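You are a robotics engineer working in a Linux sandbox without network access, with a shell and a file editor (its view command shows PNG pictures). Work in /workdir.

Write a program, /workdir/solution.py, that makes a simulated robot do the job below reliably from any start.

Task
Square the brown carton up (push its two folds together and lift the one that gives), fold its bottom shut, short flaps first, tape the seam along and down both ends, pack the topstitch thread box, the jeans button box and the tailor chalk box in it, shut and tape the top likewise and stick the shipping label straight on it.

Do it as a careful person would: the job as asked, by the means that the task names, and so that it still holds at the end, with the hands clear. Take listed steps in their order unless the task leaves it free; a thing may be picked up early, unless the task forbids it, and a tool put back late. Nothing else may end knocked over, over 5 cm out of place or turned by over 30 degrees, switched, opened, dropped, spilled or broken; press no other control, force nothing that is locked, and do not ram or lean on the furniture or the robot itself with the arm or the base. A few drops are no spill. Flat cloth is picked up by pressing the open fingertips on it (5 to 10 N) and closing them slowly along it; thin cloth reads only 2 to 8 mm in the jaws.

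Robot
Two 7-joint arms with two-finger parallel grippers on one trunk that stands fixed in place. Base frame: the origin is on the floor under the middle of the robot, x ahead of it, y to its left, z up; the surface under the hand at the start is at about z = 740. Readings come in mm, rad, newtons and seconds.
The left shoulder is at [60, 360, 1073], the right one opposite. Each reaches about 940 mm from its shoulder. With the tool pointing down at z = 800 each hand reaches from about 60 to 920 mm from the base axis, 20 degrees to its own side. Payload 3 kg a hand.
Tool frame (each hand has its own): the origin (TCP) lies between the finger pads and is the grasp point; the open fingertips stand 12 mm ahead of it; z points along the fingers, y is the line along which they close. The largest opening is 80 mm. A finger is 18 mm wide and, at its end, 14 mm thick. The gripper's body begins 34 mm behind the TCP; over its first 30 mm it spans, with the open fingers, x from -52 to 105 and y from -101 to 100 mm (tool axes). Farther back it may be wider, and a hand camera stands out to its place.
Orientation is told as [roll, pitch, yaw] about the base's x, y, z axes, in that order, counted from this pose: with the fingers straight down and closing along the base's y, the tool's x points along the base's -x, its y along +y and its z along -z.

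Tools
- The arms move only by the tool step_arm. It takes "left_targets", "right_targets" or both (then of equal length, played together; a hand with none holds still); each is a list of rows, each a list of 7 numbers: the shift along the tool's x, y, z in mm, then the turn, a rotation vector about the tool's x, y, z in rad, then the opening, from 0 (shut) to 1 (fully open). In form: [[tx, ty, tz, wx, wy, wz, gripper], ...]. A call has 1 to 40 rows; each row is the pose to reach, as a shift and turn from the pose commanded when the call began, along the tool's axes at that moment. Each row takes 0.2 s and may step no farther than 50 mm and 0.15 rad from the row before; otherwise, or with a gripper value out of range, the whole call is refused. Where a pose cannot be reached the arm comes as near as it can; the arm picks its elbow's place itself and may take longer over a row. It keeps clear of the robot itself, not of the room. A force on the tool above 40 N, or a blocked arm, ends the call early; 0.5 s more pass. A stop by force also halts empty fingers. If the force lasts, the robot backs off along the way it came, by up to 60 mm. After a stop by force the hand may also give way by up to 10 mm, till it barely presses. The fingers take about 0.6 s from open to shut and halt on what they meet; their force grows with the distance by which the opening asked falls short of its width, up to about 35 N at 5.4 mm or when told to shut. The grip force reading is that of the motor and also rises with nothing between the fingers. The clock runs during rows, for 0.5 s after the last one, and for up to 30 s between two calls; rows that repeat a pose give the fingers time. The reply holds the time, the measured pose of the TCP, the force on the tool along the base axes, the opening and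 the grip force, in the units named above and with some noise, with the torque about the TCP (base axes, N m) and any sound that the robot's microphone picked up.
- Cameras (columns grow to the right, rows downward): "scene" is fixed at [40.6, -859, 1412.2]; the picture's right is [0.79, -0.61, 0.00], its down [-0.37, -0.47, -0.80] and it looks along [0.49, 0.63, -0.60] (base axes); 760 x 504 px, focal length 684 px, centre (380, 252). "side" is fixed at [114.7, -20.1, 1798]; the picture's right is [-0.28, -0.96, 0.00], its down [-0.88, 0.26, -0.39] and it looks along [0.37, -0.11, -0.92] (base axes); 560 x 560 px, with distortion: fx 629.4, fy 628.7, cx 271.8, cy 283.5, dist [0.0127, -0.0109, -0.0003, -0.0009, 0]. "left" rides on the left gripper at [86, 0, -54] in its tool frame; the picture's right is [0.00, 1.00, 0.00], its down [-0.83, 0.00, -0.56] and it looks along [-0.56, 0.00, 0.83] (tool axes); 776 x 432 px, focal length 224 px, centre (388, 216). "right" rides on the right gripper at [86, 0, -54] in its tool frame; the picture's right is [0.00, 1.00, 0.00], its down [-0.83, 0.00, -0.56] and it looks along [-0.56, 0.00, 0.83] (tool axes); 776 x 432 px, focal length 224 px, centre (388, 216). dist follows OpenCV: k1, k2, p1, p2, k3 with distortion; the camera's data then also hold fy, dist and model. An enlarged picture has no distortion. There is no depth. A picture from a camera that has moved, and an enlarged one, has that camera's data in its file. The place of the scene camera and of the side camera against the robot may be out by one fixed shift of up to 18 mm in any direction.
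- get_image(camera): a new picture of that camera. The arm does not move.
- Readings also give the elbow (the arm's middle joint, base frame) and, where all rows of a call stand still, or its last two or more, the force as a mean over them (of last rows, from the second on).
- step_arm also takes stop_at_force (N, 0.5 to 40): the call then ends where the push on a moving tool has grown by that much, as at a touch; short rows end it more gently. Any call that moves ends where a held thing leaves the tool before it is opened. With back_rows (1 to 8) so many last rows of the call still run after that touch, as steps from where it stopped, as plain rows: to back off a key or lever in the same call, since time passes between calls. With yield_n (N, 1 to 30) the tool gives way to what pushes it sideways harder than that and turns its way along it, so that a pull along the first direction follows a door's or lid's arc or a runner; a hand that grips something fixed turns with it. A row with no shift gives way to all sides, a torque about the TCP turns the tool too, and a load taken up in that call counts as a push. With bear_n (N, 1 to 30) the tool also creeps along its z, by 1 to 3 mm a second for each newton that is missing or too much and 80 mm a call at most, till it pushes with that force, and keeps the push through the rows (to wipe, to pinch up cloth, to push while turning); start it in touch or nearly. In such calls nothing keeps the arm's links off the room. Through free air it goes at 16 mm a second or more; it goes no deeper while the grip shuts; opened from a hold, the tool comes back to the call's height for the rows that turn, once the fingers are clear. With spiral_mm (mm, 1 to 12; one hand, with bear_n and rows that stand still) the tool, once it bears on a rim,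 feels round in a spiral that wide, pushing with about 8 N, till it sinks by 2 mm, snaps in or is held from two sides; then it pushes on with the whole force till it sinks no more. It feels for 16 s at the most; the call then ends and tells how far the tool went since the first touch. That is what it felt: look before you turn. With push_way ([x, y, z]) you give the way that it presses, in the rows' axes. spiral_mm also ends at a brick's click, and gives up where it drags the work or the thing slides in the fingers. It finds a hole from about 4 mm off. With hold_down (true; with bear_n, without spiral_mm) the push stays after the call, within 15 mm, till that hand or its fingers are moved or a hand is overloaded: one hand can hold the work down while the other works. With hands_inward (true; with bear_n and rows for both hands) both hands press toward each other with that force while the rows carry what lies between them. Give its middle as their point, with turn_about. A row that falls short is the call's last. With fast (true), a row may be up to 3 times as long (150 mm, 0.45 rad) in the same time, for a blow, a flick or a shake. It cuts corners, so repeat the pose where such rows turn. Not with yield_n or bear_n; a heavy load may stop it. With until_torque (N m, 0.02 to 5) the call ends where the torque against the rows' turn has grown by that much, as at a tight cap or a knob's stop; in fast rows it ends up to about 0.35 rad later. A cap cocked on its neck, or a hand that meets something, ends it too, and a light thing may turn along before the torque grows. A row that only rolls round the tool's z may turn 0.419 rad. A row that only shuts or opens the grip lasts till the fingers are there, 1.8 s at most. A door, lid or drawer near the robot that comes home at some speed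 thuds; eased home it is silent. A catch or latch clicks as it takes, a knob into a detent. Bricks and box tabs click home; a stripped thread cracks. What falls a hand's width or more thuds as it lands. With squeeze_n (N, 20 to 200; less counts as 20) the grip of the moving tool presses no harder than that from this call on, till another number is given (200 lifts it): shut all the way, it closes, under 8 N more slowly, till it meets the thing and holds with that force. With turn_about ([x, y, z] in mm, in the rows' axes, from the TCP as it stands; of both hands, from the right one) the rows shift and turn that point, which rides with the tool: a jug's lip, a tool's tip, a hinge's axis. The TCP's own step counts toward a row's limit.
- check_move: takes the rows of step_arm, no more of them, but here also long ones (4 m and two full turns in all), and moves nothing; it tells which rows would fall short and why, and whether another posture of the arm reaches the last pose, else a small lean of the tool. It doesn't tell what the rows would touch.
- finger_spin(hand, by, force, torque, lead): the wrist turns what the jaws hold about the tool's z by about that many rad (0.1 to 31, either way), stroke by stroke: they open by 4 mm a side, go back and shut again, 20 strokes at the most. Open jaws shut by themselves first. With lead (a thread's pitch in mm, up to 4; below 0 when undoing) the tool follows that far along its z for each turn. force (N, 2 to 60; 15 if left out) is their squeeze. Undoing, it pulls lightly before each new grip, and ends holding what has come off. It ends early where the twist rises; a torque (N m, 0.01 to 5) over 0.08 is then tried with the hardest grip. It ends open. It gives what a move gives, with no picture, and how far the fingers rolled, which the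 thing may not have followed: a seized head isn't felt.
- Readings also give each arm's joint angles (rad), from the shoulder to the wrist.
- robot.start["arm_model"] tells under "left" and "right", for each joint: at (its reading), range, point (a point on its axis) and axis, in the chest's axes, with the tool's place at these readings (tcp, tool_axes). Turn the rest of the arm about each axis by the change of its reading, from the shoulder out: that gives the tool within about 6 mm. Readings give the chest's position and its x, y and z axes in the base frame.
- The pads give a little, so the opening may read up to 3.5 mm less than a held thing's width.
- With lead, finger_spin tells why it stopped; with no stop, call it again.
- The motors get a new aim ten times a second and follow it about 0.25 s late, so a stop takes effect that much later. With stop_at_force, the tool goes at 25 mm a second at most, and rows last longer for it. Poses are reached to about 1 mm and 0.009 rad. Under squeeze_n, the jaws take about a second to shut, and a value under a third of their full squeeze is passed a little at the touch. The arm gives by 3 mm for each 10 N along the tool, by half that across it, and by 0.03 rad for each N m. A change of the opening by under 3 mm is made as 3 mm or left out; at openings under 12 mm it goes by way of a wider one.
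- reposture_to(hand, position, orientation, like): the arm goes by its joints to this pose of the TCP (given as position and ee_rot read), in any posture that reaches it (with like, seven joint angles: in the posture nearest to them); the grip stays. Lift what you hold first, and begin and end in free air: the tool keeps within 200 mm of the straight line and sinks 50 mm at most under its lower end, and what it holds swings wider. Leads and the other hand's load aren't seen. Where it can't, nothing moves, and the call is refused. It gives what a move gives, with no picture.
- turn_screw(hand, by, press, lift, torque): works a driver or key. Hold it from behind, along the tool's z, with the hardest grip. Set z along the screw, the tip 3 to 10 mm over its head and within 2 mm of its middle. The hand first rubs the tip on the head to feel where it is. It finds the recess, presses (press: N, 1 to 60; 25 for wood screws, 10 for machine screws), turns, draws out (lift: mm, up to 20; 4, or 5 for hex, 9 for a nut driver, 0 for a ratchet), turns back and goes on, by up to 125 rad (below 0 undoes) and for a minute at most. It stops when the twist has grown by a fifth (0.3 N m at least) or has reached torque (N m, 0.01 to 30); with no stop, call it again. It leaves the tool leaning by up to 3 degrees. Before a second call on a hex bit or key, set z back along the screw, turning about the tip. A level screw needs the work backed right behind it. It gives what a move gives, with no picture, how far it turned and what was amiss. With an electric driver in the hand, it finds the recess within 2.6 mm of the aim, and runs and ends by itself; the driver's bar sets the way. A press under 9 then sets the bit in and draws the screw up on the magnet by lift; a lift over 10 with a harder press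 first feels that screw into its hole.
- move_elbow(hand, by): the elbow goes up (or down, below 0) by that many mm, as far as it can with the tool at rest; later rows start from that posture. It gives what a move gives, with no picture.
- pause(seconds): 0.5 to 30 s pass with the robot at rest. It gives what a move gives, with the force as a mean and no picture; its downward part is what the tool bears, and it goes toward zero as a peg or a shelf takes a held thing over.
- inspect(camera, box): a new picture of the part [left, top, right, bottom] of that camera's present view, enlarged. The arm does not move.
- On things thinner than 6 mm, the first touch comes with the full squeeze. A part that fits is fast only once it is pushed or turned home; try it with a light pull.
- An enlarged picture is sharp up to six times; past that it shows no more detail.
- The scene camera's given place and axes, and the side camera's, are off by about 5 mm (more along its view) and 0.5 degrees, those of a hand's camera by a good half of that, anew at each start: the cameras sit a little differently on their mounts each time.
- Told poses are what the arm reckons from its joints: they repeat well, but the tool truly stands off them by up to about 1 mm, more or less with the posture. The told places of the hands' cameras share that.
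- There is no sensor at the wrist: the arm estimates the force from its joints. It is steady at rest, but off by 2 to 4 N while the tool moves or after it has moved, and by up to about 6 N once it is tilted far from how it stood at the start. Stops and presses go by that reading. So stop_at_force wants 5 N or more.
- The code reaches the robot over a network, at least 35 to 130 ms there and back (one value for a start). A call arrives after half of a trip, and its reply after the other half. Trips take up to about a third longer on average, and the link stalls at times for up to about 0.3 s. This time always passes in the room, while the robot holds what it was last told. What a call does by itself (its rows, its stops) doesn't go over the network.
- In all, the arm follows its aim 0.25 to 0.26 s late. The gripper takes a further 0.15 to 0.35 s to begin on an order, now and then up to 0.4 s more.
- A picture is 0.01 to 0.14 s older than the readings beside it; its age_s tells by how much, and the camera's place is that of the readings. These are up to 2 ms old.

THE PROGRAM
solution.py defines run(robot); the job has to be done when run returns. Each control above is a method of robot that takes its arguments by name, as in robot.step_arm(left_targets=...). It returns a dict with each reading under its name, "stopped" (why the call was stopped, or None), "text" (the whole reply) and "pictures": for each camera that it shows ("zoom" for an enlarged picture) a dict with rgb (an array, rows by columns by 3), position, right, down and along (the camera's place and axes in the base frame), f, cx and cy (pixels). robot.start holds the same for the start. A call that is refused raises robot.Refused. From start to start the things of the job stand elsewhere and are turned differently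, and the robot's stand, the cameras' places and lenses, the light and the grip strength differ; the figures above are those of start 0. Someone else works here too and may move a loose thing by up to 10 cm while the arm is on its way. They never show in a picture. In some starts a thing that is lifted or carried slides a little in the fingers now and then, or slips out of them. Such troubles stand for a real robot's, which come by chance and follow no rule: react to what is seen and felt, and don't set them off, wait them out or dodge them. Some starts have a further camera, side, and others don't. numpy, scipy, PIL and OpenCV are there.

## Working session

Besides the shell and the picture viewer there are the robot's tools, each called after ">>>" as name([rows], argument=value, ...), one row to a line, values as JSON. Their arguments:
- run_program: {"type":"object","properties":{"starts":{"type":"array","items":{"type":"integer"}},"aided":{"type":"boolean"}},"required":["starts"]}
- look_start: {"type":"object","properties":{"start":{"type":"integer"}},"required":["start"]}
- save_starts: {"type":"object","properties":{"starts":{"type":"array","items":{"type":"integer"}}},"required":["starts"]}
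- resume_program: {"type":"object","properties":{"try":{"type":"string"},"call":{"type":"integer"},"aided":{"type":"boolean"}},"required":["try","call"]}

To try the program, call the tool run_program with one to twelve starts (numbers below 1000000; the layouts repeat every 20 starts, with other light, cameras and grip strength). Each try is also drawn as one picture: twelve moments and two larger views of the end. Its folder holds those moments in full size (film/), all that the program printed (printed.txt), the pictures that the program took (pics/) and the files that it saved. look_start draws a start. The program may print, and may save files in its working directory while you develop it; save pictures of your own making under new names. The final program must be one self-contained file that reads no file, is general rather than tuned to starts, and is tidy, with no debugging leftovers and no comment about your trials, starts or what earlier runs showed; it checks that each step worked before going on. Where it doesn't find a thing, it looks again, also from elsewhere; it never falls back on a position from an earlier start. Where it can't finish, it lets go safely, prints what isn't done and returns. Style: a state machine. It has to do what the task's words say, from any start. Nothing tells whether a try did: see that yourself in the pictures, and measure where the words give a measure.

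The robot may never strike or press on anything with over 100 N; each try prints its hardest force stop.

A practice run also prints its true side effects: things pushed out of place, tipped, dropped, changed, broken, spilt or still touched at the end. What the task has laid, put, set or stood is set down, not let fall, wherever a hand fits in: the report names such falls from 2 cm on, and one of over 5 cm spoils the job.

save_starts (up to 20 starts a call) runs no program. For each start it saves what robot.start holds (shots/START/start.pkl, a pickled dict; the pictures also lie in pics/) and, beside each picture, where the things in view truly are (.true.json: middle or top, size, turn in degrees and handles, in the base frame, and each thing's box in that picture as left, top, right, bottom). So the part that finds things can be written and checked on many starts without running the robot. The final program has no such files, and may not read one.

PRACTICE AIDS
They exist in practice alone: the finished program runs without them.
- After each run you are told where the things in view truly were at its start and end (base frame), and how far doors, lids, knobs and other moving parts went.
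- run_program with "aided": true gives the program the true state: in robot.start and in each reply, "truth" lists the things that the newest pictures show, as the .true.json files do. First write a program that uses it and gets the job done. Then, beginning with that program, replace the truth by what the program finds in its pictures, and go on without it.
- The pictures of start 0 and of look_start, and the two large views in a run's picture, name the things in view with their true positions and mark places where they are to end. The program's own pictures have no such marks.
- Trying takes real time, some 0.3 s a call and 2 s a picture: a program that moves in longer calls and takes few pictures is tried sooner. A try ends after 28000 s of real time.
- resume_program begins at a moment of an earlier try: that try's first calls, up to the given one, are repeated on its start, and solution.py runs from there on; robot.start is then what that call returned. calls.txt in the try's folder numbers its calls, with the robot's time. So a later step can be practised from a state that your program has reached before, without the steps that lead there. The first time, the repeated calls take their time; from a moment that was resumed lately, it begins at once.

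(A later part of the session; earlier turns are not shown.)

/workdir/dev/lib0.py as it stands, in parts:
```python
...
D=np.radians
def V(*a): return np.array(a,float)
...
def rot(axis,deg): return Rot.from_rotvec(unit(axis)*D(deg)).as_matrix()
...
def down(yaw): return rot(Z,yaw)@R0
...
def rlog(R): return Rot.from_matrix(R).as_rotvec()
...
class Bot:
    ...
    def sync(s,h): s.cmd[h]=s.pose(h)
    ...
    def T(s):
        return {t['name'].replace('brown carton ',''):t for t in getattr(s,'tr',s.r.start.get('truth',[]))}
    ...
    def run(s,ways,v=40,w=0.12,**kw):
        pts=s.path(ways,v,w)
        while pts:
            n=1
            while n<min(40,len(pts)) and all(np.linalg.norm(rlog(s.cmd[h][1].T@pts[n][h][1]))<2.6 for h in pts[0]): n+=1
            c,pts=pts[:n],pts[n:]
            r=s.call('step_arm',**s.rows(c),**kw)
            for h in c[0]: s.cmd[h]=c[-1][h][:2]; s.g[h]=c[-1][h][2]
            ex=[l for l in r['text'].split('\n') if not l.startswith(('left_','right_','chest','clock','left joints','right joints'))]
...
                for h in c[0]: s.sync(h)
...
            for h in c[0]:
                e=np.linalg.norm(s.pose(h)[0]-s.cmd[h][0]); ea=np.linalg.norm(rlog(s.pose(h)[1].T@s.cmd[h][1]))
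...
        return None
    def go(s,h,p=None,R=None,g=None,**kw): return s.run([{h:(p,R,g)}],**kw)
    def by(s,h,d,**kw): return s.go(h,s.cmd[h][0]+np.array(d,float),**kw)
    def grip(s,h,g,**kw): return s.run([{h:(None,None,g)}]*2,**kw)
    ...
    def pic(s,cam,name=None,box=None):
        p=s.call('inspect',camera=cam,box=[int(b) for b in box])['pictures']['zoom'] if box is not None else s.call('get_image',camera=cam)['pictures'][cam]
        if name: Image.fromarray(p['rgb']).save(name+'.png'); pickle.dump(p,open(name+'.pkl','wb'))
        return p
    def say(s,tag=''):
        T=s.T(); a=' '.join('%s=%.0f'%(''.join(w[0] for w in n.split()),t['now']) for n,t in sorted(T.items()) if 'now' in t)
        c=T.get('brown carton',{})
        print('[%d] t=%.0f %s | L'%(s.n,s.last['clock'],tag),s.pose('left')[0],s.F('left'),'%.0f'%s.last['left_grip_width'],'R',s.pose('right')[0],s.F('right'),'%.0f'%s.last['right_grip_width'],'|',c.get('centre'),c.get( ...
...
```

>>> resume_program(try="013_start7", call=31, aided=true)

```text
start 7: the program ran to its end; ended at 75 s after 18 calls; force stops 0; side effects: none; picture: runs/015_start7/film.png
truly, at the start (base frame, mm): brown carton middle [485.0, -200.0, 742.0], turned -90.0 degrees; topstitch thread box middle [515.0, 164.0, 757.0], turned 78.0 degrees; brown carton inside top [440.0, -200.0, 818.0], turned -90.0 degrees; jeans button box middle [348.0, -5.0, 755.0], turned -48.0 degrees; tailor chalk box middle [327.0, 236.0, 752.0], turned 91.0 degrees; shipping label middle [595.0, 80.0, 815.0], turned -90.0 degrees; label feeder middle [621.0, 80.0, 777.0], turned -90.0 degrees; brown carton back top flap middle [574.0, -350.0, 751.0], turned to 0.0 degrees (shut 90.0, open 0.0); brown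 carton front top flap middle [574.0, -200.0, 742.0], turned to 0.0 degrees (shut 90.0, open 0.0); brown carton left top flap middle [570.0, -165.0, 748.0], turned to 0.0 degrees (shut 90.0, open 0.0); brown carton back wall middle [485.0, -350.0, 751.0], turned to 178.0 degrees (shut 90.0, open 0.0); carton leaflet middle [814.0, -250.0, 873.0], turned -90.0 degrees; brown carton right top flap middle [570.0, -385.0, 744.0], turned to -0.0 degrees (shut 90.0, open 0.0); brown carton left wall middle [485.0, -165.0, 748.0], turned to 2.0 degrees (shut 90.0, open 0.0); brown carton right wall middle [485.0, -385.0, 744.0], turned to 2.0 degrees (shut 90.0, open 0.0); brown carton back bottom flap middle [396.0, -350.0, 751.0], turned to 0.0 degrees (shut 90.0, open 0.0)
truly, at the end (base frame, mm): brown carton middle [485.0, -198.0, 742.0], turned -90.0 degrees; topstitch thread box middle [515.0, 164.0, 757.0], turned 78.0 degrees; brown carton inside top [441.0, -198.0, 818.0], turned -90.0 degrees; jeans button box middle [348.0, -5.0, 755.0], turned -48.0 degrees; tailor chalk box middle [327.0, 236.0, 752.0], turned 91.0 degrees; shipping label middle [595.0, 80.0, 815.0], turned -90.0 degrees; brown carton back top flap middle [574.0, -320.0, 832.0], turned to 0.0 degrees (shut 90.0, open 0.0); brown carton left top flap middle [570.0, -148.0, 789.0], turned to 0.0 degrees (shut 90.0, open 0.0); brown carton back wall middle [485.0, -320.0, 832.0], turned to 144.7 degrees (shut 90.0, open 0.0); brown carton left wall middle [485.0, -148.0, 789.0], turned to 35.3 degrees (shut 90.0, open 0.0); brown carton front top flap middle [574.0, -198.0, 742.0], turned to -0.0 degrees (shut 90.0, open 0.0); brown carton back bottom flap middle [396.0, -320.0, 832.0], turned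 to 0.0 degrees (shut 90.0, open 0.0); brown carton right top flap middle [570.0, -370.0, 785.0], turned to -0.0 degrees (shut 90.0, open 0.0); red tape gun middle [469.0, -571.0, 769.0], turned 10.0 degrees; brown carton left bottom flap middle [400.0, -148.0, 789.0], turned to 0.0 degrees (shut 90.0, open 0.0); carton leaflet middle [814.0, -250.0, 873.0], turned -90.0 degrees
truly, parts that move: brown carton back top flap turns from 90 (shut) to 0 (open) degrees: 0 at the start, 0 to 0 on the way, 0 at the end; brown carton front top flap turns from 90 (shut) to 0 (open) degrees: 0 at the start, 0 to 0 on the way, -0 at the end; brown carton left top flap turns from 90 (shut) to 0 (open) degrees: 0 at the start, 0 to 0 on the way, 0 at the end; brown carton back wall turns from 90 (shut) to 0 (open) degrees: 178 at the start, 93.3 to 178 on the way, 144.7 at the end; brown carton right top flap turns from 90 (shut) to 0 (open) degrees: -0 at the start, -0 to -0 on the way, -0 at the end; brown carton left wall turns from 90 (shut) to 0 (open) degrees: 2 at the start, 2 to 86.7 on the way, 35.3 at the end; brown carton right wall turns from 90 (shut) to 0 (open) degrees: 2 at the start, 2 to 86.7 on the way, 35.3 at the end; brown carton back bottom flap turns from 90 (shut) to 0 (open) degrees: 0 at the start, 0 to 0 on the way, 0 at the end
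each, approached as far as the arm can: row 1 (row 1: the arm would meet the other arm; short by 34.0 mm and 0.0 rad)']
[0.85, 0.367, 0.475, 2.033, -1.396, 1.075, 0.641]
  [6] left off by 100 mm 0.27 rad ["left joints allow a turn about the tool's z of: [4.189, -1.396]"]
  [7] left off by 100 mm 0.27 rad ["left joints allow a turn about the tool's z of: [4.189, -1.396]"]
[7] t=64 pinch | L [ 397.3 -198.6  937.5] [-1.4  0.9 -1.1] 0 R [ 519.7 -519.5 1060.5] [-0.4  0.  -0.7] 80 | [485.0, -198.0, 742.0] -90.0 0 bbf=0 btf=0 bw=145 fbf=0 ftf=-0 lbf=0 ltf=0 lw=35 rbf=-0 rw=35
  [9] left off by 100 mm 0.27 rad ["left joints allow a turn about the tool's z of: [4.014, -1.571]"]
  [10] left off by 99 mm 0.27 rad ["left joints allow a turn about the tool's z of: [3.84, -1.745]"]
  [11] left off by 98 mm 0.27 rad ["left joints allow a turn about the tool's z of: [3.84, -1.92]"]
[11] t=68 30 | L [ 449.  -198.6 1018.5] [-1.3 -0.1 -0.2] 0 R [ 519.8 -519.5 1060.6] [-0.2  0.1 -0.4] 80 | [485.0, -198.0, 742.0] -90.0 0 bbf=0 btf=0 bw=145 fbf=0 lbf=0 ltf=0 lw=35 rbf=-0 rw=35
[0.614, 0.379, 0.497, 1.841, -1.012, 0.89, 0.124]
  [12] left off by 96 mm 0.27 rad ["left joints allow a turn about the tool's z of: [3.665, -2.094]"]
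  [13] left off by 93 mm 0.27 rad ["left joints allow a turn about the tool's z of: [3.491, -2.269]"]
  [14] left off by 89 mm 0.27 rad ["left joints allow a turn about the tool's z of: [3.491, -2.618]"]
[14] t=71 60 | L [ 523.  -198.9 1043.4] [-1.9  0.8  0.7] 0 R [ 519.9 -519.5 1060.5] [-0.9 -0.2 -0.5] 80 | [485.0, -198.0, 742.0] -90.0 0 bbf=0 btf=0 bw=145 ftf=-0 lbf=0 ltf=0 lw=35 rtf=-0 rw=35
[0.471, 0.571, 0.586, 1.468, -0.579, 1.1, -0.363]
  [15] left off by 86 mm 0.27 rad ["left joints allow a turn about the tool's z of: [3.316, -2.793]"]
  [16] left off by 80 mm 0.27 rad ["left joints allow a turn about the tool's z of: [3.142, -2.793]"]
  [17] left off by 74 mm 0.17 rad ['left hand out of reach, approached as far as the arm can: row 1 (row 1: the arm is stretched; short by 4.0 mm and 0.017 rad)', "left joints allow a turn about the tool's z of: [2.967, -2.793]"]
  [17] ['left hand out of reach, approached as far as the arm can: row 1 (row 1: the arm is stretched; short by 4.0 mm and 0.017 rad)']
[17] t=75 90 | L [ 582.2 -198.4 1020.4] [-1.2 -0.2  0.6] 0 R [ 519.6 -519.8 1060.6] [ 0.1 -0.2 -0.6] 80 | [485.0, -198.0, 742.0] -90.0 0 bbf=0 btf=0 bw=145 ftf=-0 lbf=0 ltf=0 lw=35 rtf=-0
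[0.66, 1.159, 0.546, 0.394, -0.368, 1.744, -0.693]
18.210906982421875
```

```bash
cd /workdir; dev/mont -c 3 -w 560 's?'
```

```text
/workdir/runs/015_start7 3
```

View /workdir/v/a.png

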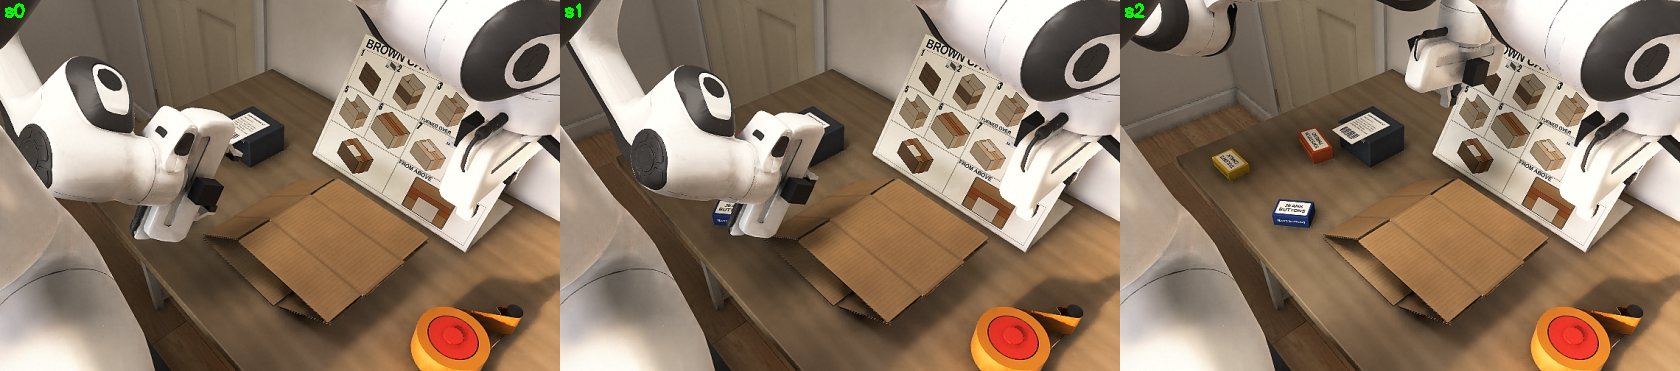

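```bash
cd /workdir
python3 - <<'E'
s=open('dev/lib0.py').read()
a=s.index("            if r['stopped'] or 'bear_n'"); e=s.index("        return None\n    def go")
s=s[:a]+'''            ex=[l for l in r['text'].split('\\n') if not l.startswith(('left_','right_','chest','clock','left joints','right joints'))]
            short='out of reach' in r['text']
            if ex: print('  [%d]'%s.n,[l[:150] for l in ex])
            if r['stopped'] or short or 'bear_n' in kw or 'yield_n' in kw:
                for h in c[0]: s.sync(h)
                if r['stopped'] or short: return r['stopped'] or 'short'
            for h in c[0]:
                e=np.linalg.norm(s.pose(h)[0]-s.cmd[h][0]); ea=np.linalg.norm(rlog(s.pose(h)[1].T@s.cmd[h][1]))
                if e>12 or ea>0.1: print('  [%d] %s off by %.0f mm %.2f rad'%(s.n,h,e,ea))
'''+s[e:]
open('dev/lib0.py','w').write(s)
E
cat > dev/e9.py <<'E'
def run(robot):
    b=Bot(robot); t0=time.time(); u=-Y
    b.run([{'left':(V(485,-40,800),down(-90)),'right':(V(485,-480,900),)},{'left':(V(440,-20,960),None,1),'right':(V(450,-650,1060),None,1)}])
    b.say('free'); T=b.T(); bw=np.array(T['back wall']['centre']); print(bw)
    hinge=bw+V(-50,75,0)   # pinch point on hinge line
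    def pose(p,d=58,up=0):
        R=rot(Y,p-90)@down(-90); return hinge-R[:,2]*d+Z*up,R
    p,R=pose(45); edge=hinge-X*75; y=R[:,1]; z=R[:,2]
    low=edge+y*32     # TCP such that the edge lies just over the lower pad
    b.go('left',low-z*30+Z*60,R); b.go('left',low-z*25); print(b.last['left_joint angles'])
    b.go('left',low+z*6,v=10); b.pic('scene','s0')
    for k in (0.33,0.66,1):
        e=hinge+rot(Y,45*k)@(-X*75); b.go('left',e+y*32*(1-k)+z*(6+11*k),g=1-k*0.9,v=6)
    b.grip('left',0); b.say('pinch'); b.pic('scene','s1')
    th=D(T['left wall']['now']); h=150*np.sin(th)+3
    foot=V(hinge[0]+175,hinge[1],740); h0=hinge.copy()
    for a in range(10,91,10):
        hinge=foot+rot(Y,a)@(h0-foot)+Z*(1 if a<90 else 1)-X*180*a/90
        p,R=pose(45+a*0.5); b.go('left',p,R,v=20)
        if a%30==0: b.say(str(a)); print(b.last['left_joint angles'])
    b.pic('scene','s2')
    print(time.time()-t0)
E
dev/mk e9.py
```

```text
(no output)
```

>>> resume_program(try="013_start7", call=31, aided=true)

```text
start 7: the program ran to its end; ended at 77 s after 20 calls; force stops 0; side effects: kit carton back bottom is still touched; picture: runs/016_start7/film.png
truly, at the start (base frame, mm): brown carton middle [485.0, -200.0, 742.0], turned -90.0 degrees; topstitch thread box middle [515.0, 164.0, 757.0], turned 78.0 degrees; brown carton inside top [440.0, -200.0, 818.0], turned -90.0 degrees; jeans button box middle [348.0, -5.0, 755.0], turned -48.0 degrees; tailor chalk box middle [327.0, 236.0, 752.0], turned 91.0 degrees; shipping label middle [595.0, 80.0, 815.0], turned -90.0 degrees; label feeder middle [621.0, 80.0, 777.0], turned -90.0 degrees; brown carton back top flap middle [574.0, -350.0, 751.0], turned to 0.0 degrees (shut 90.0, open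 0.0); brown carton front top flap middle [574.0, -200.0, 742.0], turned to 0.0 degrees (shut 90.0, open 0.0); brown carton left top flap middle [570.0, -165.0, 748.0], turned to 0.0 degrees (shut 90.0, open 0.0); brown carton back wall middle [485.0, -350.0, 751.0], turned to 178.0 degrees (shut 90.0, open 0.0); carton leaflet middle [814.0, -250.0, 873.0], turned -90.0 degrees; brown carton right top flap middle [570.0, -385.0, 744.0], turned to -0.0 degrees (shut 90.0, open 0.0); brown carton left wall middle [485.0, -165.0, 748.0], turned to 2.0 degrees (shut 90.0, open 0.0); brown carton right wall middle [485.0, -385.0, 744.0], turned to 2.0 degrees (shut 90.0, open 0.0); brown carton back bottom flap middle [396.0, -350.0, 751.0], turned to 0.0 degrees (shut 90.0, open 0.0)
truly, at the end (base frame, mm): brown carton middle [517.0, -172.0, 865.0], turned -90.0 degrees; topstitch thread box middle [515.0, 164.0, 757.0], turned 78.0 degrees; brown carton inside top [589.0, -172.0, 917.0], turned -90.0 degrees; jeans button box middle [348.0, -5.0, 755.0], turned -48.0 degrees; tailor chalk box middle [327.0, 236.0, 752.0], turned 91.0 degrees; shipping label middle [595.0, 80.0, 815.0], turned -90.0 degrees; brown carton back bottom flap middle [524.0, -322.0, 955.0], turned to -3.5 degrees (shut 90.0, open 0.0); brown carton front bottom flap middle [508.0, -172.0, 953.0], turned to -0.2 degrees (shut 90.0, open 0.0); brown carton left bottom flap middle [517.0, -137.0, 950.0], turned to 0.0 degrees (shut 90.0, open 0.0); brown carton right bottom flap middle [513.0, -357.0, 950.0], turned to -0.0 degrees (shut 90.0, open 0.0); brown carton back wall middle [531.0, -322.0, 866.0], turned to 176.3 degrees (shut 90.0, open 0.0); brown carton left wall middle [526.0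, -137.0, 865.0], turned to 3.7 degrees (shut 90.0, open 0.0); brown carton right wall middle [522.0, -358.0, 865.0], turned to 3.7 degrees (shut 90.0, open 0.0); brown carton back top flap middle [540.0, -322.0, 778.0], turned to -0.0 degrees (shut 90.0, open 0.0); brown carton front top flap middle [531.0, -172.0, 777.0], turned to 7.2 degrees (shut 90.0, open 0.0); brown carton left top flap middle [538.0, -137.0, 782.0], turned to -6.4 degrees (shut 90.0, open 0.0)
truly, parts that move: brown carton back top flap turns from 90 (shut) to 0 (open) degrees: 0 at the start, 0 to 0 on the way, -0 at the end; brown carton front top flap turns from 90 (shut) to 0 (open) degrees: 0 at the start, 0 to 7.2 on the way, 7.2 at the end; brown carton left top flap turns from 90 (shut) to 0 (open) degrees: 0 at the start, -6.4 to 0 on the way, -6.4 at the end; brown carton back wall turns from 90 (shut) to 0 (open) degrees: 178 at the start, 143.5 to 178 on the way, 176.3 at the end; brown carton right top flap turns from 90 (shut) to 0 (open) degrees: -0 at the start, -0 to -0 on the way, -0 at the end; brown carton left wall turns from 90 (shut) to 0 (open) degrees: 2 at the start, 2 to 36.5 on the way, 3.7 at the end; brown carton right wall turns from 90 (shut) to 0 (open) degrees: 2 at the start, 2 to 36.5 on the way, 3.7 at the end; brown carton back bottom flap turns from 90 (shut) to 0 (open) degrees: 0 at the start, -8.9 to 0 on the way, -3.5 at the end
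[1] t=56 free | L [439.7 -19.5 959.1] [ 0.1  2.8 -2. ] 80 R [ 449.7 -649.3 1060.9] [ 0.1  0.7 -1.7] 80 | [485.0, -198.0, 742.0] -90.0 0 bbf=0 btf=0 bw=145 fbf=0 ftf=-0 lbf=0 ltf=0 lw=35
[ 485. -320.  832.]
[0.955, 0.635, 0.321, 1.803, -1.33, 0.941, 0.595]
[9] t=66 pinch | L [ 394.3 -245.4  873.1] [-0.4  0.9 -0.1] 6 R [ 449.9 -649.3 1060.9] [ 0.3  0.6 -1.4] 80 | [506.0, -193.0, 757.0] -90.0 8 bbf=-9 btf=0 bw=148 fbf=0 ftf=2 lbf=0 ltf=-0 lw=32 rbf=-0 rw=32
[13] t=70 30 | L [ 415.2 -245.2  958.6] [-0.7 -0.8  0.1] 5 R [ 450.1 -649.2 1060.8] [ 0.8  0.1 -1.3] 80 | [470.0, -189.0, 812.0] -90.0 36 bbf=-6 btf=0 bw=151 fbf=0 ftf=2 lbf=0 ltf=-0 lw=29 rbf=-0 rw=29
[0.744, 0.545, 0.445, 1.717, -0.937, 0.902, 0.136]
[16] t=73 60 | L [ 467.2 -245.2  994.2] [-1.   1.1  0.6] 3 R [ 449.8 -649.4 1060.7] [ 0.4  0.3 -0.3] 80 | [476.0, -179.0, 849.0] -90.0 60 bbf=-6 btf=0 bw=160 fbf=0 ftf=2 lbf=0 ltf=-1 lw=20 rbf=-0 rw=20
[0.604, 0.632, 0.543, 1.485, -0.628, 1.045, -0.227]
  [19] left off by 22 mm 0.02 rad
[19] t=76 90 | L [ 522.3 -247.1  996.3] [-3.9 -0.4 32.3] 3 R [ 449.4 -649.1 1061.2] [ 0.8  0.  -1.5] 80 | [517.0, -172.0, 865.0] -90.0 84 bbf=-4 btf=-0 bw=176 fbf=-0 ftf=7 lbf=0 ltf=-6 lw=4 rbf=-0 rw=4
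[0.579, 0.862, 0.581, 1.079, -0.447, 1.3, -0.468]
23.90865683555603
```

```bash
cd /workdir; dev/mont -c 3 -w 560 's?'
```

```text
/workdir/runs/016_start7 3
```

View /workdir/v/a.png

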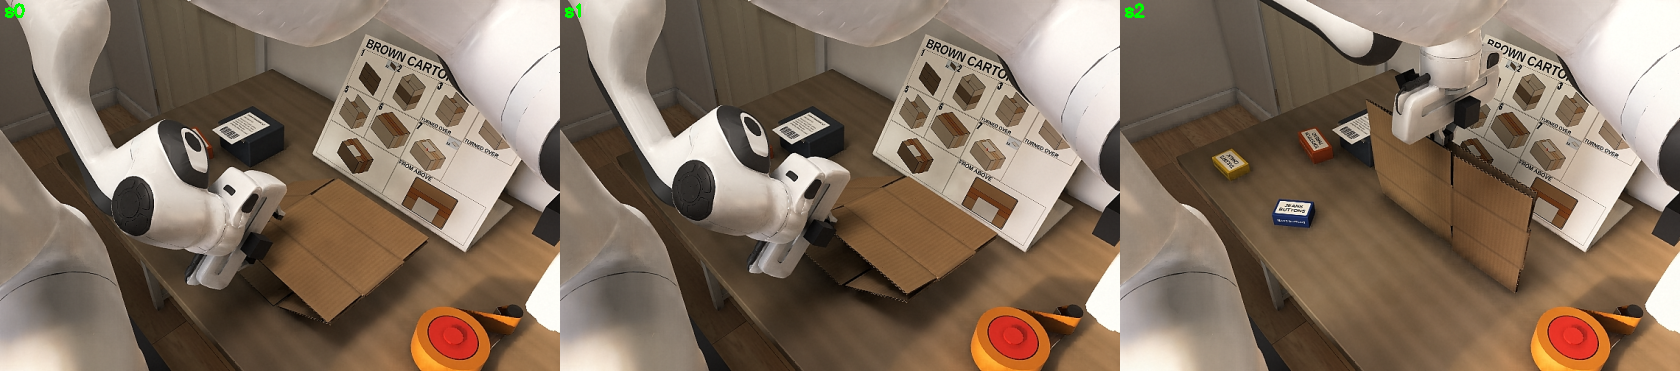

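```bash
cd /workdir; ls dev runs; cat dev/lib0.py
```

```text
dev:
e1.py
e2.py
e3.py
e4.py
e5.py
e6.py
e7.py
e8.py
e9.py
gunf.py
lib0.py
mk
mont

runs:
002_start0
003_start7
004_start7
005_start7
006_start7
007_start7
008_start7
009_start7
010_start7
011_start7
012_start7
013_start7
014_start7
015_start7
016_start7
import numpy as np, cv2, pickle, time
from scipy.spatial.transform import Rotation as Rot
from PIL import Image
np.set_printoptions(precision=1, suppress=True, linewidth=160)
R0=np.diag([-1.,1,-1]); Z=np.array([0,0,1.]); X=np.array([1.,0,0]); Y=np.array([0,1.,0])
D=np.radians
def V(*a): return np.array(a,float)
def unit(v): v=np.asarray(v,float); return v/np.linalg.norm(v)
def rot(axis,deg): return Rot.from_rotvec(unit(axis)*D(deg)).as_matrix()
def rpy(r): return Rot.from_euler('xyz',r).as_matrix()@R0
def to_rpy(R): return Rot.from_matrix(R@R0).as_euler('xyz')
def down(yaw): return rot(Z,yaw)@R0
def frame(z,y):
    z=unit(z); y=np.asarray(y,float); y=unit(y-z*(y@z)); return np.column_stack([np.cross(y,z),y,z])
def rlog(R): return Rot.from_matrix(R).as_rotvec()
def rexp(w): return Rot.from_rotvec(w).as_matrix()
class Bot:
    def __init__(s,robot):
        s.r=robot; s.last=robot.start; s.n=0; s.cmd={}; s.g={}
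        for h in ('left','right'):
            s.sync(h); w=s.last[h+'_grip_width']; s.g[h]=0. if (s.last[h+'_gripper_force']>10 or w<2) else w/80
    def sync(s,h): s.cmd[h]=s.pose(h)
    def pose(s,h): return np.array(s.last[h+'_position']),rpy(s.last[h+'_ee_rot'])
    def F(s,h): return np.array(s.last.get(h+'_mean force',s.last[h+'_ft_force']))
    def call(s,name,**k):
        r=getattr(s.r,name)(**k); s.n+=1
        if 'left_position' in r: s.last=r
        if 'truth' in r: s.tr=r['truth']
        return r
    def T(s):
        return {t['name'].replace('brown carton ',''):t for t in getattr(s,'tr',s.r.start.get('truth',[]))}
    def path(s,ways,v=40,w=0.12):
        "ways: list of {hand:(p,R,g)}; None keeps"
        hs=sorted({h for x in ways for h in x}); cur={h:(*s.cmd[h],s.g[h]) for h in hs}; out=[]
        for x in ways:
            nx={}
            for h in hs:
                t=tuple(x.get(h,()))+(None,)*3
                nx[h]=tuple(cur[h][i] if t[i] is None else t[i] for i in range(3))
            n=max(max(np.linalg.norm(np.array(nx[h][0])-cur[h][0])/v,np.linalg.norm(rlog(cur[h][1].T@nx[h][1]))/w) for h in hs)
            n=max(1,int(np.ceil(n-1e-6)))
            for i in range(1,n+1):
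                a=i/n
                out.append({h:(cur[h][0]+a*(np.array(nx[h][0],float)-cur[h][0]),cur[h][1]@rexp(a*rlog(cur[h][1].T@nx[h][1])),nx[h][2]) for h in hs})
            cur={h:(np.array(nx[h][0],float),nx[h][1],nx[h][2]) for h in hs}
        return out
    def rows(s,pts):
        k={}
        for h in pts[0]:
            p0,Rc=s.cmd[h]
            k[h+'_targets']=[[*map(float,Rc.T@(q[h][0]-p0)),*map(float,rlog(Rc.T@q[h][1])),float(q[h][2])] for q in pts]
        return k
    def run(s,ways,v=40,w=0.12,**kw):
        pts=s.path(ways,v,w)
        while pts:
            n=1
            while n<min(40,len(pts)) and all(np.linalg.norm(rlog(s.cmd[h][1].T@pts[n][h][1]))<2.6 for h in pts[0]): n+=1
            c,pts=pts[:n],pts[n:]
            r=s.call('step_arm',**s.rows(c),**kw)
            for h in c[0]: s.cmd[h]=c[-1][h][:2]; s.g[h]=c[-1][h][2]
            ex=[l for l in r['text'].split('\n') if not l.startswith(('left_','right_','chest','clock','left joints','right joints'))]
            short='out of reach' in r['text']
            if ex: print('  [%d]'%s.n,[l[:150] for l in ex])
            if r['stopped'] or short or 'bear_n' in kw or 'yield_n' in kw:
                for h in c[0]: s.sync(h)
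                if r['stopped'] or short: return r['stopped'] or 'short'
            for h in c[0]:
                e=np.linalg.norm(s.pose(h)[0]-s.cmd[h][0]); ea=np.linalg.norm(rlog(s.pose(h)[1].T@s.cmd[h][1]))
                if e>12 or ea>0.1: print('  [%d] %s off by %.0f mm %.2f rad'%(s.n,h,e,ea))
        return None
    def go(s,h,p=None,R=None,g=None,**kw): return s.run([{h:(p,R,g)}],**kw)
    def by(s,h,d,**kw): return s.go(h,s.cmd[h][0]+np.array(d,float),**kw)
    def grip(s,h,g,**kw): return s.run([{h:(None,None,g)}]*2,**kw)
    def repost(s,h,p,R,like=None):
        k={} if like is None else dict(like=[float(a) for a in like])
        s.call('reposture_to',hand=h,position=[float(a) for a in p],orientation=[float(a) for a in to_rpy(R)],**k); s.sync(h)
    def pause(s,t): s.call('pause',seconds=t)
    def pic(s,cam,name=None,box=None):
        p=s.call('inspect',camera=cam,box=[int(b) for b in box])['pictures']['zoom'] if box is not None else s.call('get_image',camera=cam)['pictures'][cam]
        if name: Image.fromarray(p['rgb']).save(name+'.png'); pickle.dump(p,open(name+'.pkl','wb'))
        return p
    def say(s,tag=''):
        T=s.T(); a=' '.join('%s=%.0f'%(''.join(w[0] for w in n.split()),t['now']) for n,t in sorted(T.items()) if 'now' in t)
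        c=T.get('brown carton',{})
        print('[%d] t=%.0f %s | L'%(s.n,s.last['clock'],tag),s.pose('left')[0],s.F('left'),'%.0f'%s.last['left_grip_width'],'R',s.pose('right')[0],s.F('right'),'%.0f'%s.last['right_grip_width'],'|',c.get('centre'),c.get('yaw'),c.get('tilt'),a)
def proj(c,P):
    d=np.asarray(P,float)-c['position']; z=d@c['along']
    return np.stack([c['cx']+c['f']*(d@c['right'])/z,c['cy']+c.get('fy',c['f'])*(d@c['down'])/z],-1)
def ray(c,u,v): return np.array(c['along'])+np.array(c['right'])*(u-c['cx'])/c['f']+np.array(c['down'])*(v-c['cy'])/c.get('fy',c['f'])
def onz(c,u,v,z): d=ray(c,u,v); p=np.array(c['position']); return p+d*(z-p[2])/d[2]
CAM=V(86,0,-54); CAMDIR=V(-0.5625,0,0.8268)
def look_pose(target,dirn,dist,right):
    "tool pose whose camera looks along dirn at target"
    a=unit(dirn); y=np.asarray(right,float); y=unit(y-a*(y@a))
    Cw=np.column_stack([np.cross(y,a),y,a]); Ct=np.column_stack([np.cross(Y,CAMDIR),Y,CAMDIR])
    R=Cw@Ct.T; return np.array(target)-a*dist-R@CAM,R
def box_at(c,P,half):
    u,v=proj(c,P); z=(np.array(P)-c['position'])@c['along']; r=half*c['f']/z; H,W=c['rgb'].shape[:2]
    return [max(0,u-r*W/H),max(0,v-r),min(W,u+r*W/H),min(H,v+r)]
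# ---- kinematics
class Kin:
    def __init__(s,start,h):
        m=start['arm_model'][h]; s.at=np.array(m['at']); s.ax=np.array([unit(a) for a in m['axis']]); c=np.array(start['chest position'])
        s.pt=np.array(m['point'])+c; s.tcp=np.array(m['tcp'])+c; s.R=Rot.from_matrix(np.array(m['tool_axes']).T).as_matrix(); s.lo,s.hi=np.array(m['range']).T
        s.K=[np.array([[0,-a[2],a[1]],[a[2],0,-a[0]],[-a[1],a[0],0]]) for a in s.ax]; s.K2=[k@k for k in s.K]
    def fk(s,q):
        R=np.eye(3); t=np.zeros(3); A=[];P=[]
        for i in range(7):
            A.append(R@s.ax[i]); P.append(R@s.pt[i]+t); d=q[i]-s.at[i]
            Ri=np.eye(3)+np.sin(d)*s.K[i]+(1-np.cos(d))*s.K2[i]; t=t+R@(s.pt[i]-Ri@s.pt[i]); R=R@Ri
        return R@s.tcp+t,R@s.R,np.array(A),np.array(P)
    def margin(s,q): return np.minimum(q-s.lo,s.hi-q)
    def ik(s,p,R,q,n=60,null=0.3):
        q=np.array(q,float)
        for it in range(n):
            pc,Rc,A,P=s.fk(q); e=np.r_[(p-pc)/300,rlog(R@Rc.T)]
            J=np.vstack([np.cross(A,pc-P).T/300,A.T]); Ji=J.T@np.linalg.inv(J@J.T+1e-3*np.eye(6))
            g=np.exp(-(q-s.lo)/0.3)-np.exp(-(s.hi-q)/0.3)
            dq=Ji@e+(null if it<n-5 else 0)*(np.eye(7)-Ji@J)@g
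            q=np.clip(q+dq*min(1,0.4/(np.abs(dq).max()+1e-9)),s.lo,s.hi)
            if np.abs(dq).max()<2e-3 and np.linalg.norm(e)<2e-3: break
        return q,np.linalg.norm(e)<6e-3
    def all(s,p,R,n=20):
        rg=np.random.default_rng(0); out=[]
        for i in range(n):
            q,ok=s.ik(p,R,rg.uniform(s.lo,s.hi)*0.6+0.4*s.at,100)
            if ok and all(np.abs(q-o).max()>0.4 for o in out): out.append(q)
        return sorted(out,key=lambda q:-s.margin(q).min())
```

```bash
cd /workdir; cat dev/e7.py; echo ------; cat dev/e9.py; echo -----; cat dev/e4.py; echo ----; cat dev/gunf.py; cat dev/mk; cat dev/mont
```

```text
def run(robot):
    b=Bot(robot); t0=time.time()
    A=V(485,-90,740); B=V(485,-310,743); u=-Y; ax=np.cross(u,Z)
    b.run([{'left':(A-u*25+Z*120,down(-90),0.8),'right':(B+u*175+Z*120,down(90),0.8)},{'left':(A-u*16+Z*14,),'right':(B+u*168+Z*11,)}])
    b.by('left',u*5); pl=b.cmd['left'][0]
    b.by('right',-u*25,stop_at_force=6,v=2); b.pause(0.6); b.say('push')
    p0=b.cmd['right'][0]; print(p0)
    def st(th):
        sq=np.interp(th,[2,3,6,12,25,45,90],[2,6,12,11,6,4,4])
        lean=np.interp(th,[35,70],[0,30]); Rl=rot(ax,-lean*np.sign(np.cross(ax,Z)@u))
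        piv=pl+u*9-Z*9
        return {'right':(p0+u*(150*np.cos(D(th))-150-sq)+Z*150*(np.sin(D(th))-np.sin(D(2))),),'left':(piv+Rl@(pl-piv)+Z*lean*0.3,Rl@down(-90))}
    for ths in ((3,6),(9,12),(18,25),(35,45),(52,60),(65,70),(75,80),(84,)):
        b.run([st(t) for t in ths],v=4,w=0.05); b.pause(0.6); b.say(str(ths[-1]))
    b.pic('scene','s0')
    for th in (75,65,55,45):
        b.run([{'right':st(th)['right']}],v=4); b.pause(0.6); b.say(str(th))
    b.by('right',u*40,v=5); b.pause(1); b.say('rel'); b.pause(20); b.say('rel')
    b.pic('scene','s1')
    print(time.time()-t0)
------
def run(robot):
    b=Bot(robot); t0=time.time(); u=-Y
    b.run([{'left':(V(485,-40,800),down(-90)),'right':(V(485,-480,900),)},{'left':(V(440,-20,960),None,1),'right':(V(450,-650,1060),None,1)}])
    b.say('free'); T=b.T(); bw=np.array(T['back wall']['centre']); print(bw)
    hinge=bw+V(-50,75,0)   # pinch point on hinge line
    def pose(p,d=58,up=0):
        R=rot(Y,p-90)@down(-90); return hinge-R[:,2]*d+Z*up,R
    p,R=pose(45); edge=hinge-X*75; y=R[:,1]; z=R[:,2]
    low=edge+y*32     # TCP such that the edge lies just over the lower pad
    b.go('left',low-z*30+Z*60,R); b.go('left',low-z*25); print(b.last['left_joint angles'])
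    b.go('left',low+z*6,v=10); b.pic('scene','s0')
    for k in (0.33,0.66,1):
        e=hinge+rot(Y,45*k)@(-X*75); b.go('left',e+y*32*(1-k)+z*(6+11*k),g=1-k*0.9,v=6)
    b.grip('left',0); b.say('pinch'); b.pic('scene','s1')
    th=D(T['left wall']['now']); h=150*np.sin(th)+3
    foot=V(hinge[0]+175,hinge[1],740); h0=hinge.copy()
    for a in range(10,91,10):
        hinge=foot+rot(Y,a)@(h0-foot)+Z*(1 if a<90 else 1)-X*180*a/90
        p,R=pose(45+a*0.5); b.go('left',p,R,v=20)
        if a%30==0: b.say(str(a)); print(b.last['left_joint angles'])
    b.pic('scene','s2')
    print(time.time()-t0)
-----
def gun_pose(roller,axis,lean,ga=-48):
    "tool pose; axis = tool z; lean>0: handle leans toward travel direction"
    zg=-unit(axis); a0=-Z; n0=np.cross(zg,a0); t=-n0
    a=-(Z*np.cos(D(lean))+t*np.sin(D(lean))); n=np.cross(zg,a)
    return roller+a*(ga-139)+n*(33.5),frame(axis,n)
def run(robot):
    b=Bot(robot); t0=time.time()
    c=V(469,-571,769); a=rot(Z,10)@X; n=np.cross(Z,a); g=c-48*a-15.5*n
    def gs(t):
        G=b.T().get('red tape gun',{}); b.say(t); print('    ',G.get('centre'),G.get('yaw'),G.get('tilt'),G.get('handles'),b.last['right_ft_torque'],b.last['right_gripper_force'],b.last['right_joint angles'])
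    b.run([{'right':(g+Z*100,down(10),0.55)},{'right':(g,)}]); gs('at')
    b.grip('right',0); gs('shut')
    b.by('right',Z*40,v=8); b.pause(1); gs('lift'); b.pic('scene','s0')
    b.by('right',Z*200,v=25); b.pause(1); gs('lift')
    k=Kin(robot.start,'right')
    p,R=gun_pose(V(480,-600,830),X,30)
    for q in k.all(p,R): print(np.round(q,2).tolist(),k.margin(q).min(),k.fk(q)[3][3])
    b.go('right',p,R,v=25,w=0.08); b.pause(1); gs('up'); b.pic('scene','s1')
    print(time.time()-t0)
----
def gun_pose(roller,axis,lean,ga=-48):
    "tool pose; axis = tool z; lean>0: handle leans toward travel direction"
    zg=-unit(axis); a0=-Z; n0=np.cross(zg,a0); t=-n0
    a=-(Z*np.cos(D(lean))+t*np.sin(D(lean))); n=np.cross(zg,a)
    return roller+a*(ga-139)+n*(33.5),frame(axis,n)
def gs(b,t):
    G=b.T().get('red tape gun',{}); p,R=b.pose('right'); s=''
    if G: s=(R.T@(np.array(G['centre'])-p),R.T@(np.array(G['handles'][0])-p))
    print('[%d]'%b.n,t,'roller',p+R@V(-187,-33.5,0),'F',b.F('right'),b.last['right_ft_torque'],b.last['right_grip_width'],*s)
#!/bin/bash
# mk exp.py [lib] -> solution.py
cd /workdir; cat dev/${2:-lib0.py} dev/$1 > solution.py; python3 -m py_compile solution.py
#!/usr/bin/env python3
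import sys,cv2,numpy as np,glob,os
# mont [-c cols] [-w width] [-r rundir] patterns...
a=sys.argv[1:]; cols=2; W=760; d=sorted(glob.glob('/workdir/runs/*'))[-1]; out='/workdir/v/a.png'
while a and a[0] in('-c','-w','-r','-o'):
    if a[0]=='-c': cols=int(a[1])
    if a[0]=='-w': W=int(a[1])
    if a[0]=='-o': out='/workdir/v/'+a[1]+'.png'
    if a[0]=='-r': d=sorted(glob.glob('/workdir/runs/'+a[1]+'*'))[-1]
    a=a[2:]
fs=[f for p in a for f in sorted(glob.glob(os.path.join(d,p if p.endswith('.png') else p+'.png')))]
ims=[]
for f in fs:
    im=cv2.imread(f); im=cv2.resize(im,(W,int(im.shape[0]*W/im.shape[1])),interpolation=cv2.INTER_AREA)
    cv2.putText(im,os.path.basename(f)[:-4],(4,16),0,0.55,(0,255,0),2); ims.append(im)
H=max(i.shape[0] for i in ims); ims=[np.vstack([i,np.zeros((H-i.shape[0],W,3),'uint8')]) for i in ims]
while len(ims)%cols: ims.append(ims[0]*0)
cv2.imwrite(out,np.vstack([np.hstack(ims[i:i+cols]) for i in range(0,len(ims),cols)])); print(d,len(fs))
```

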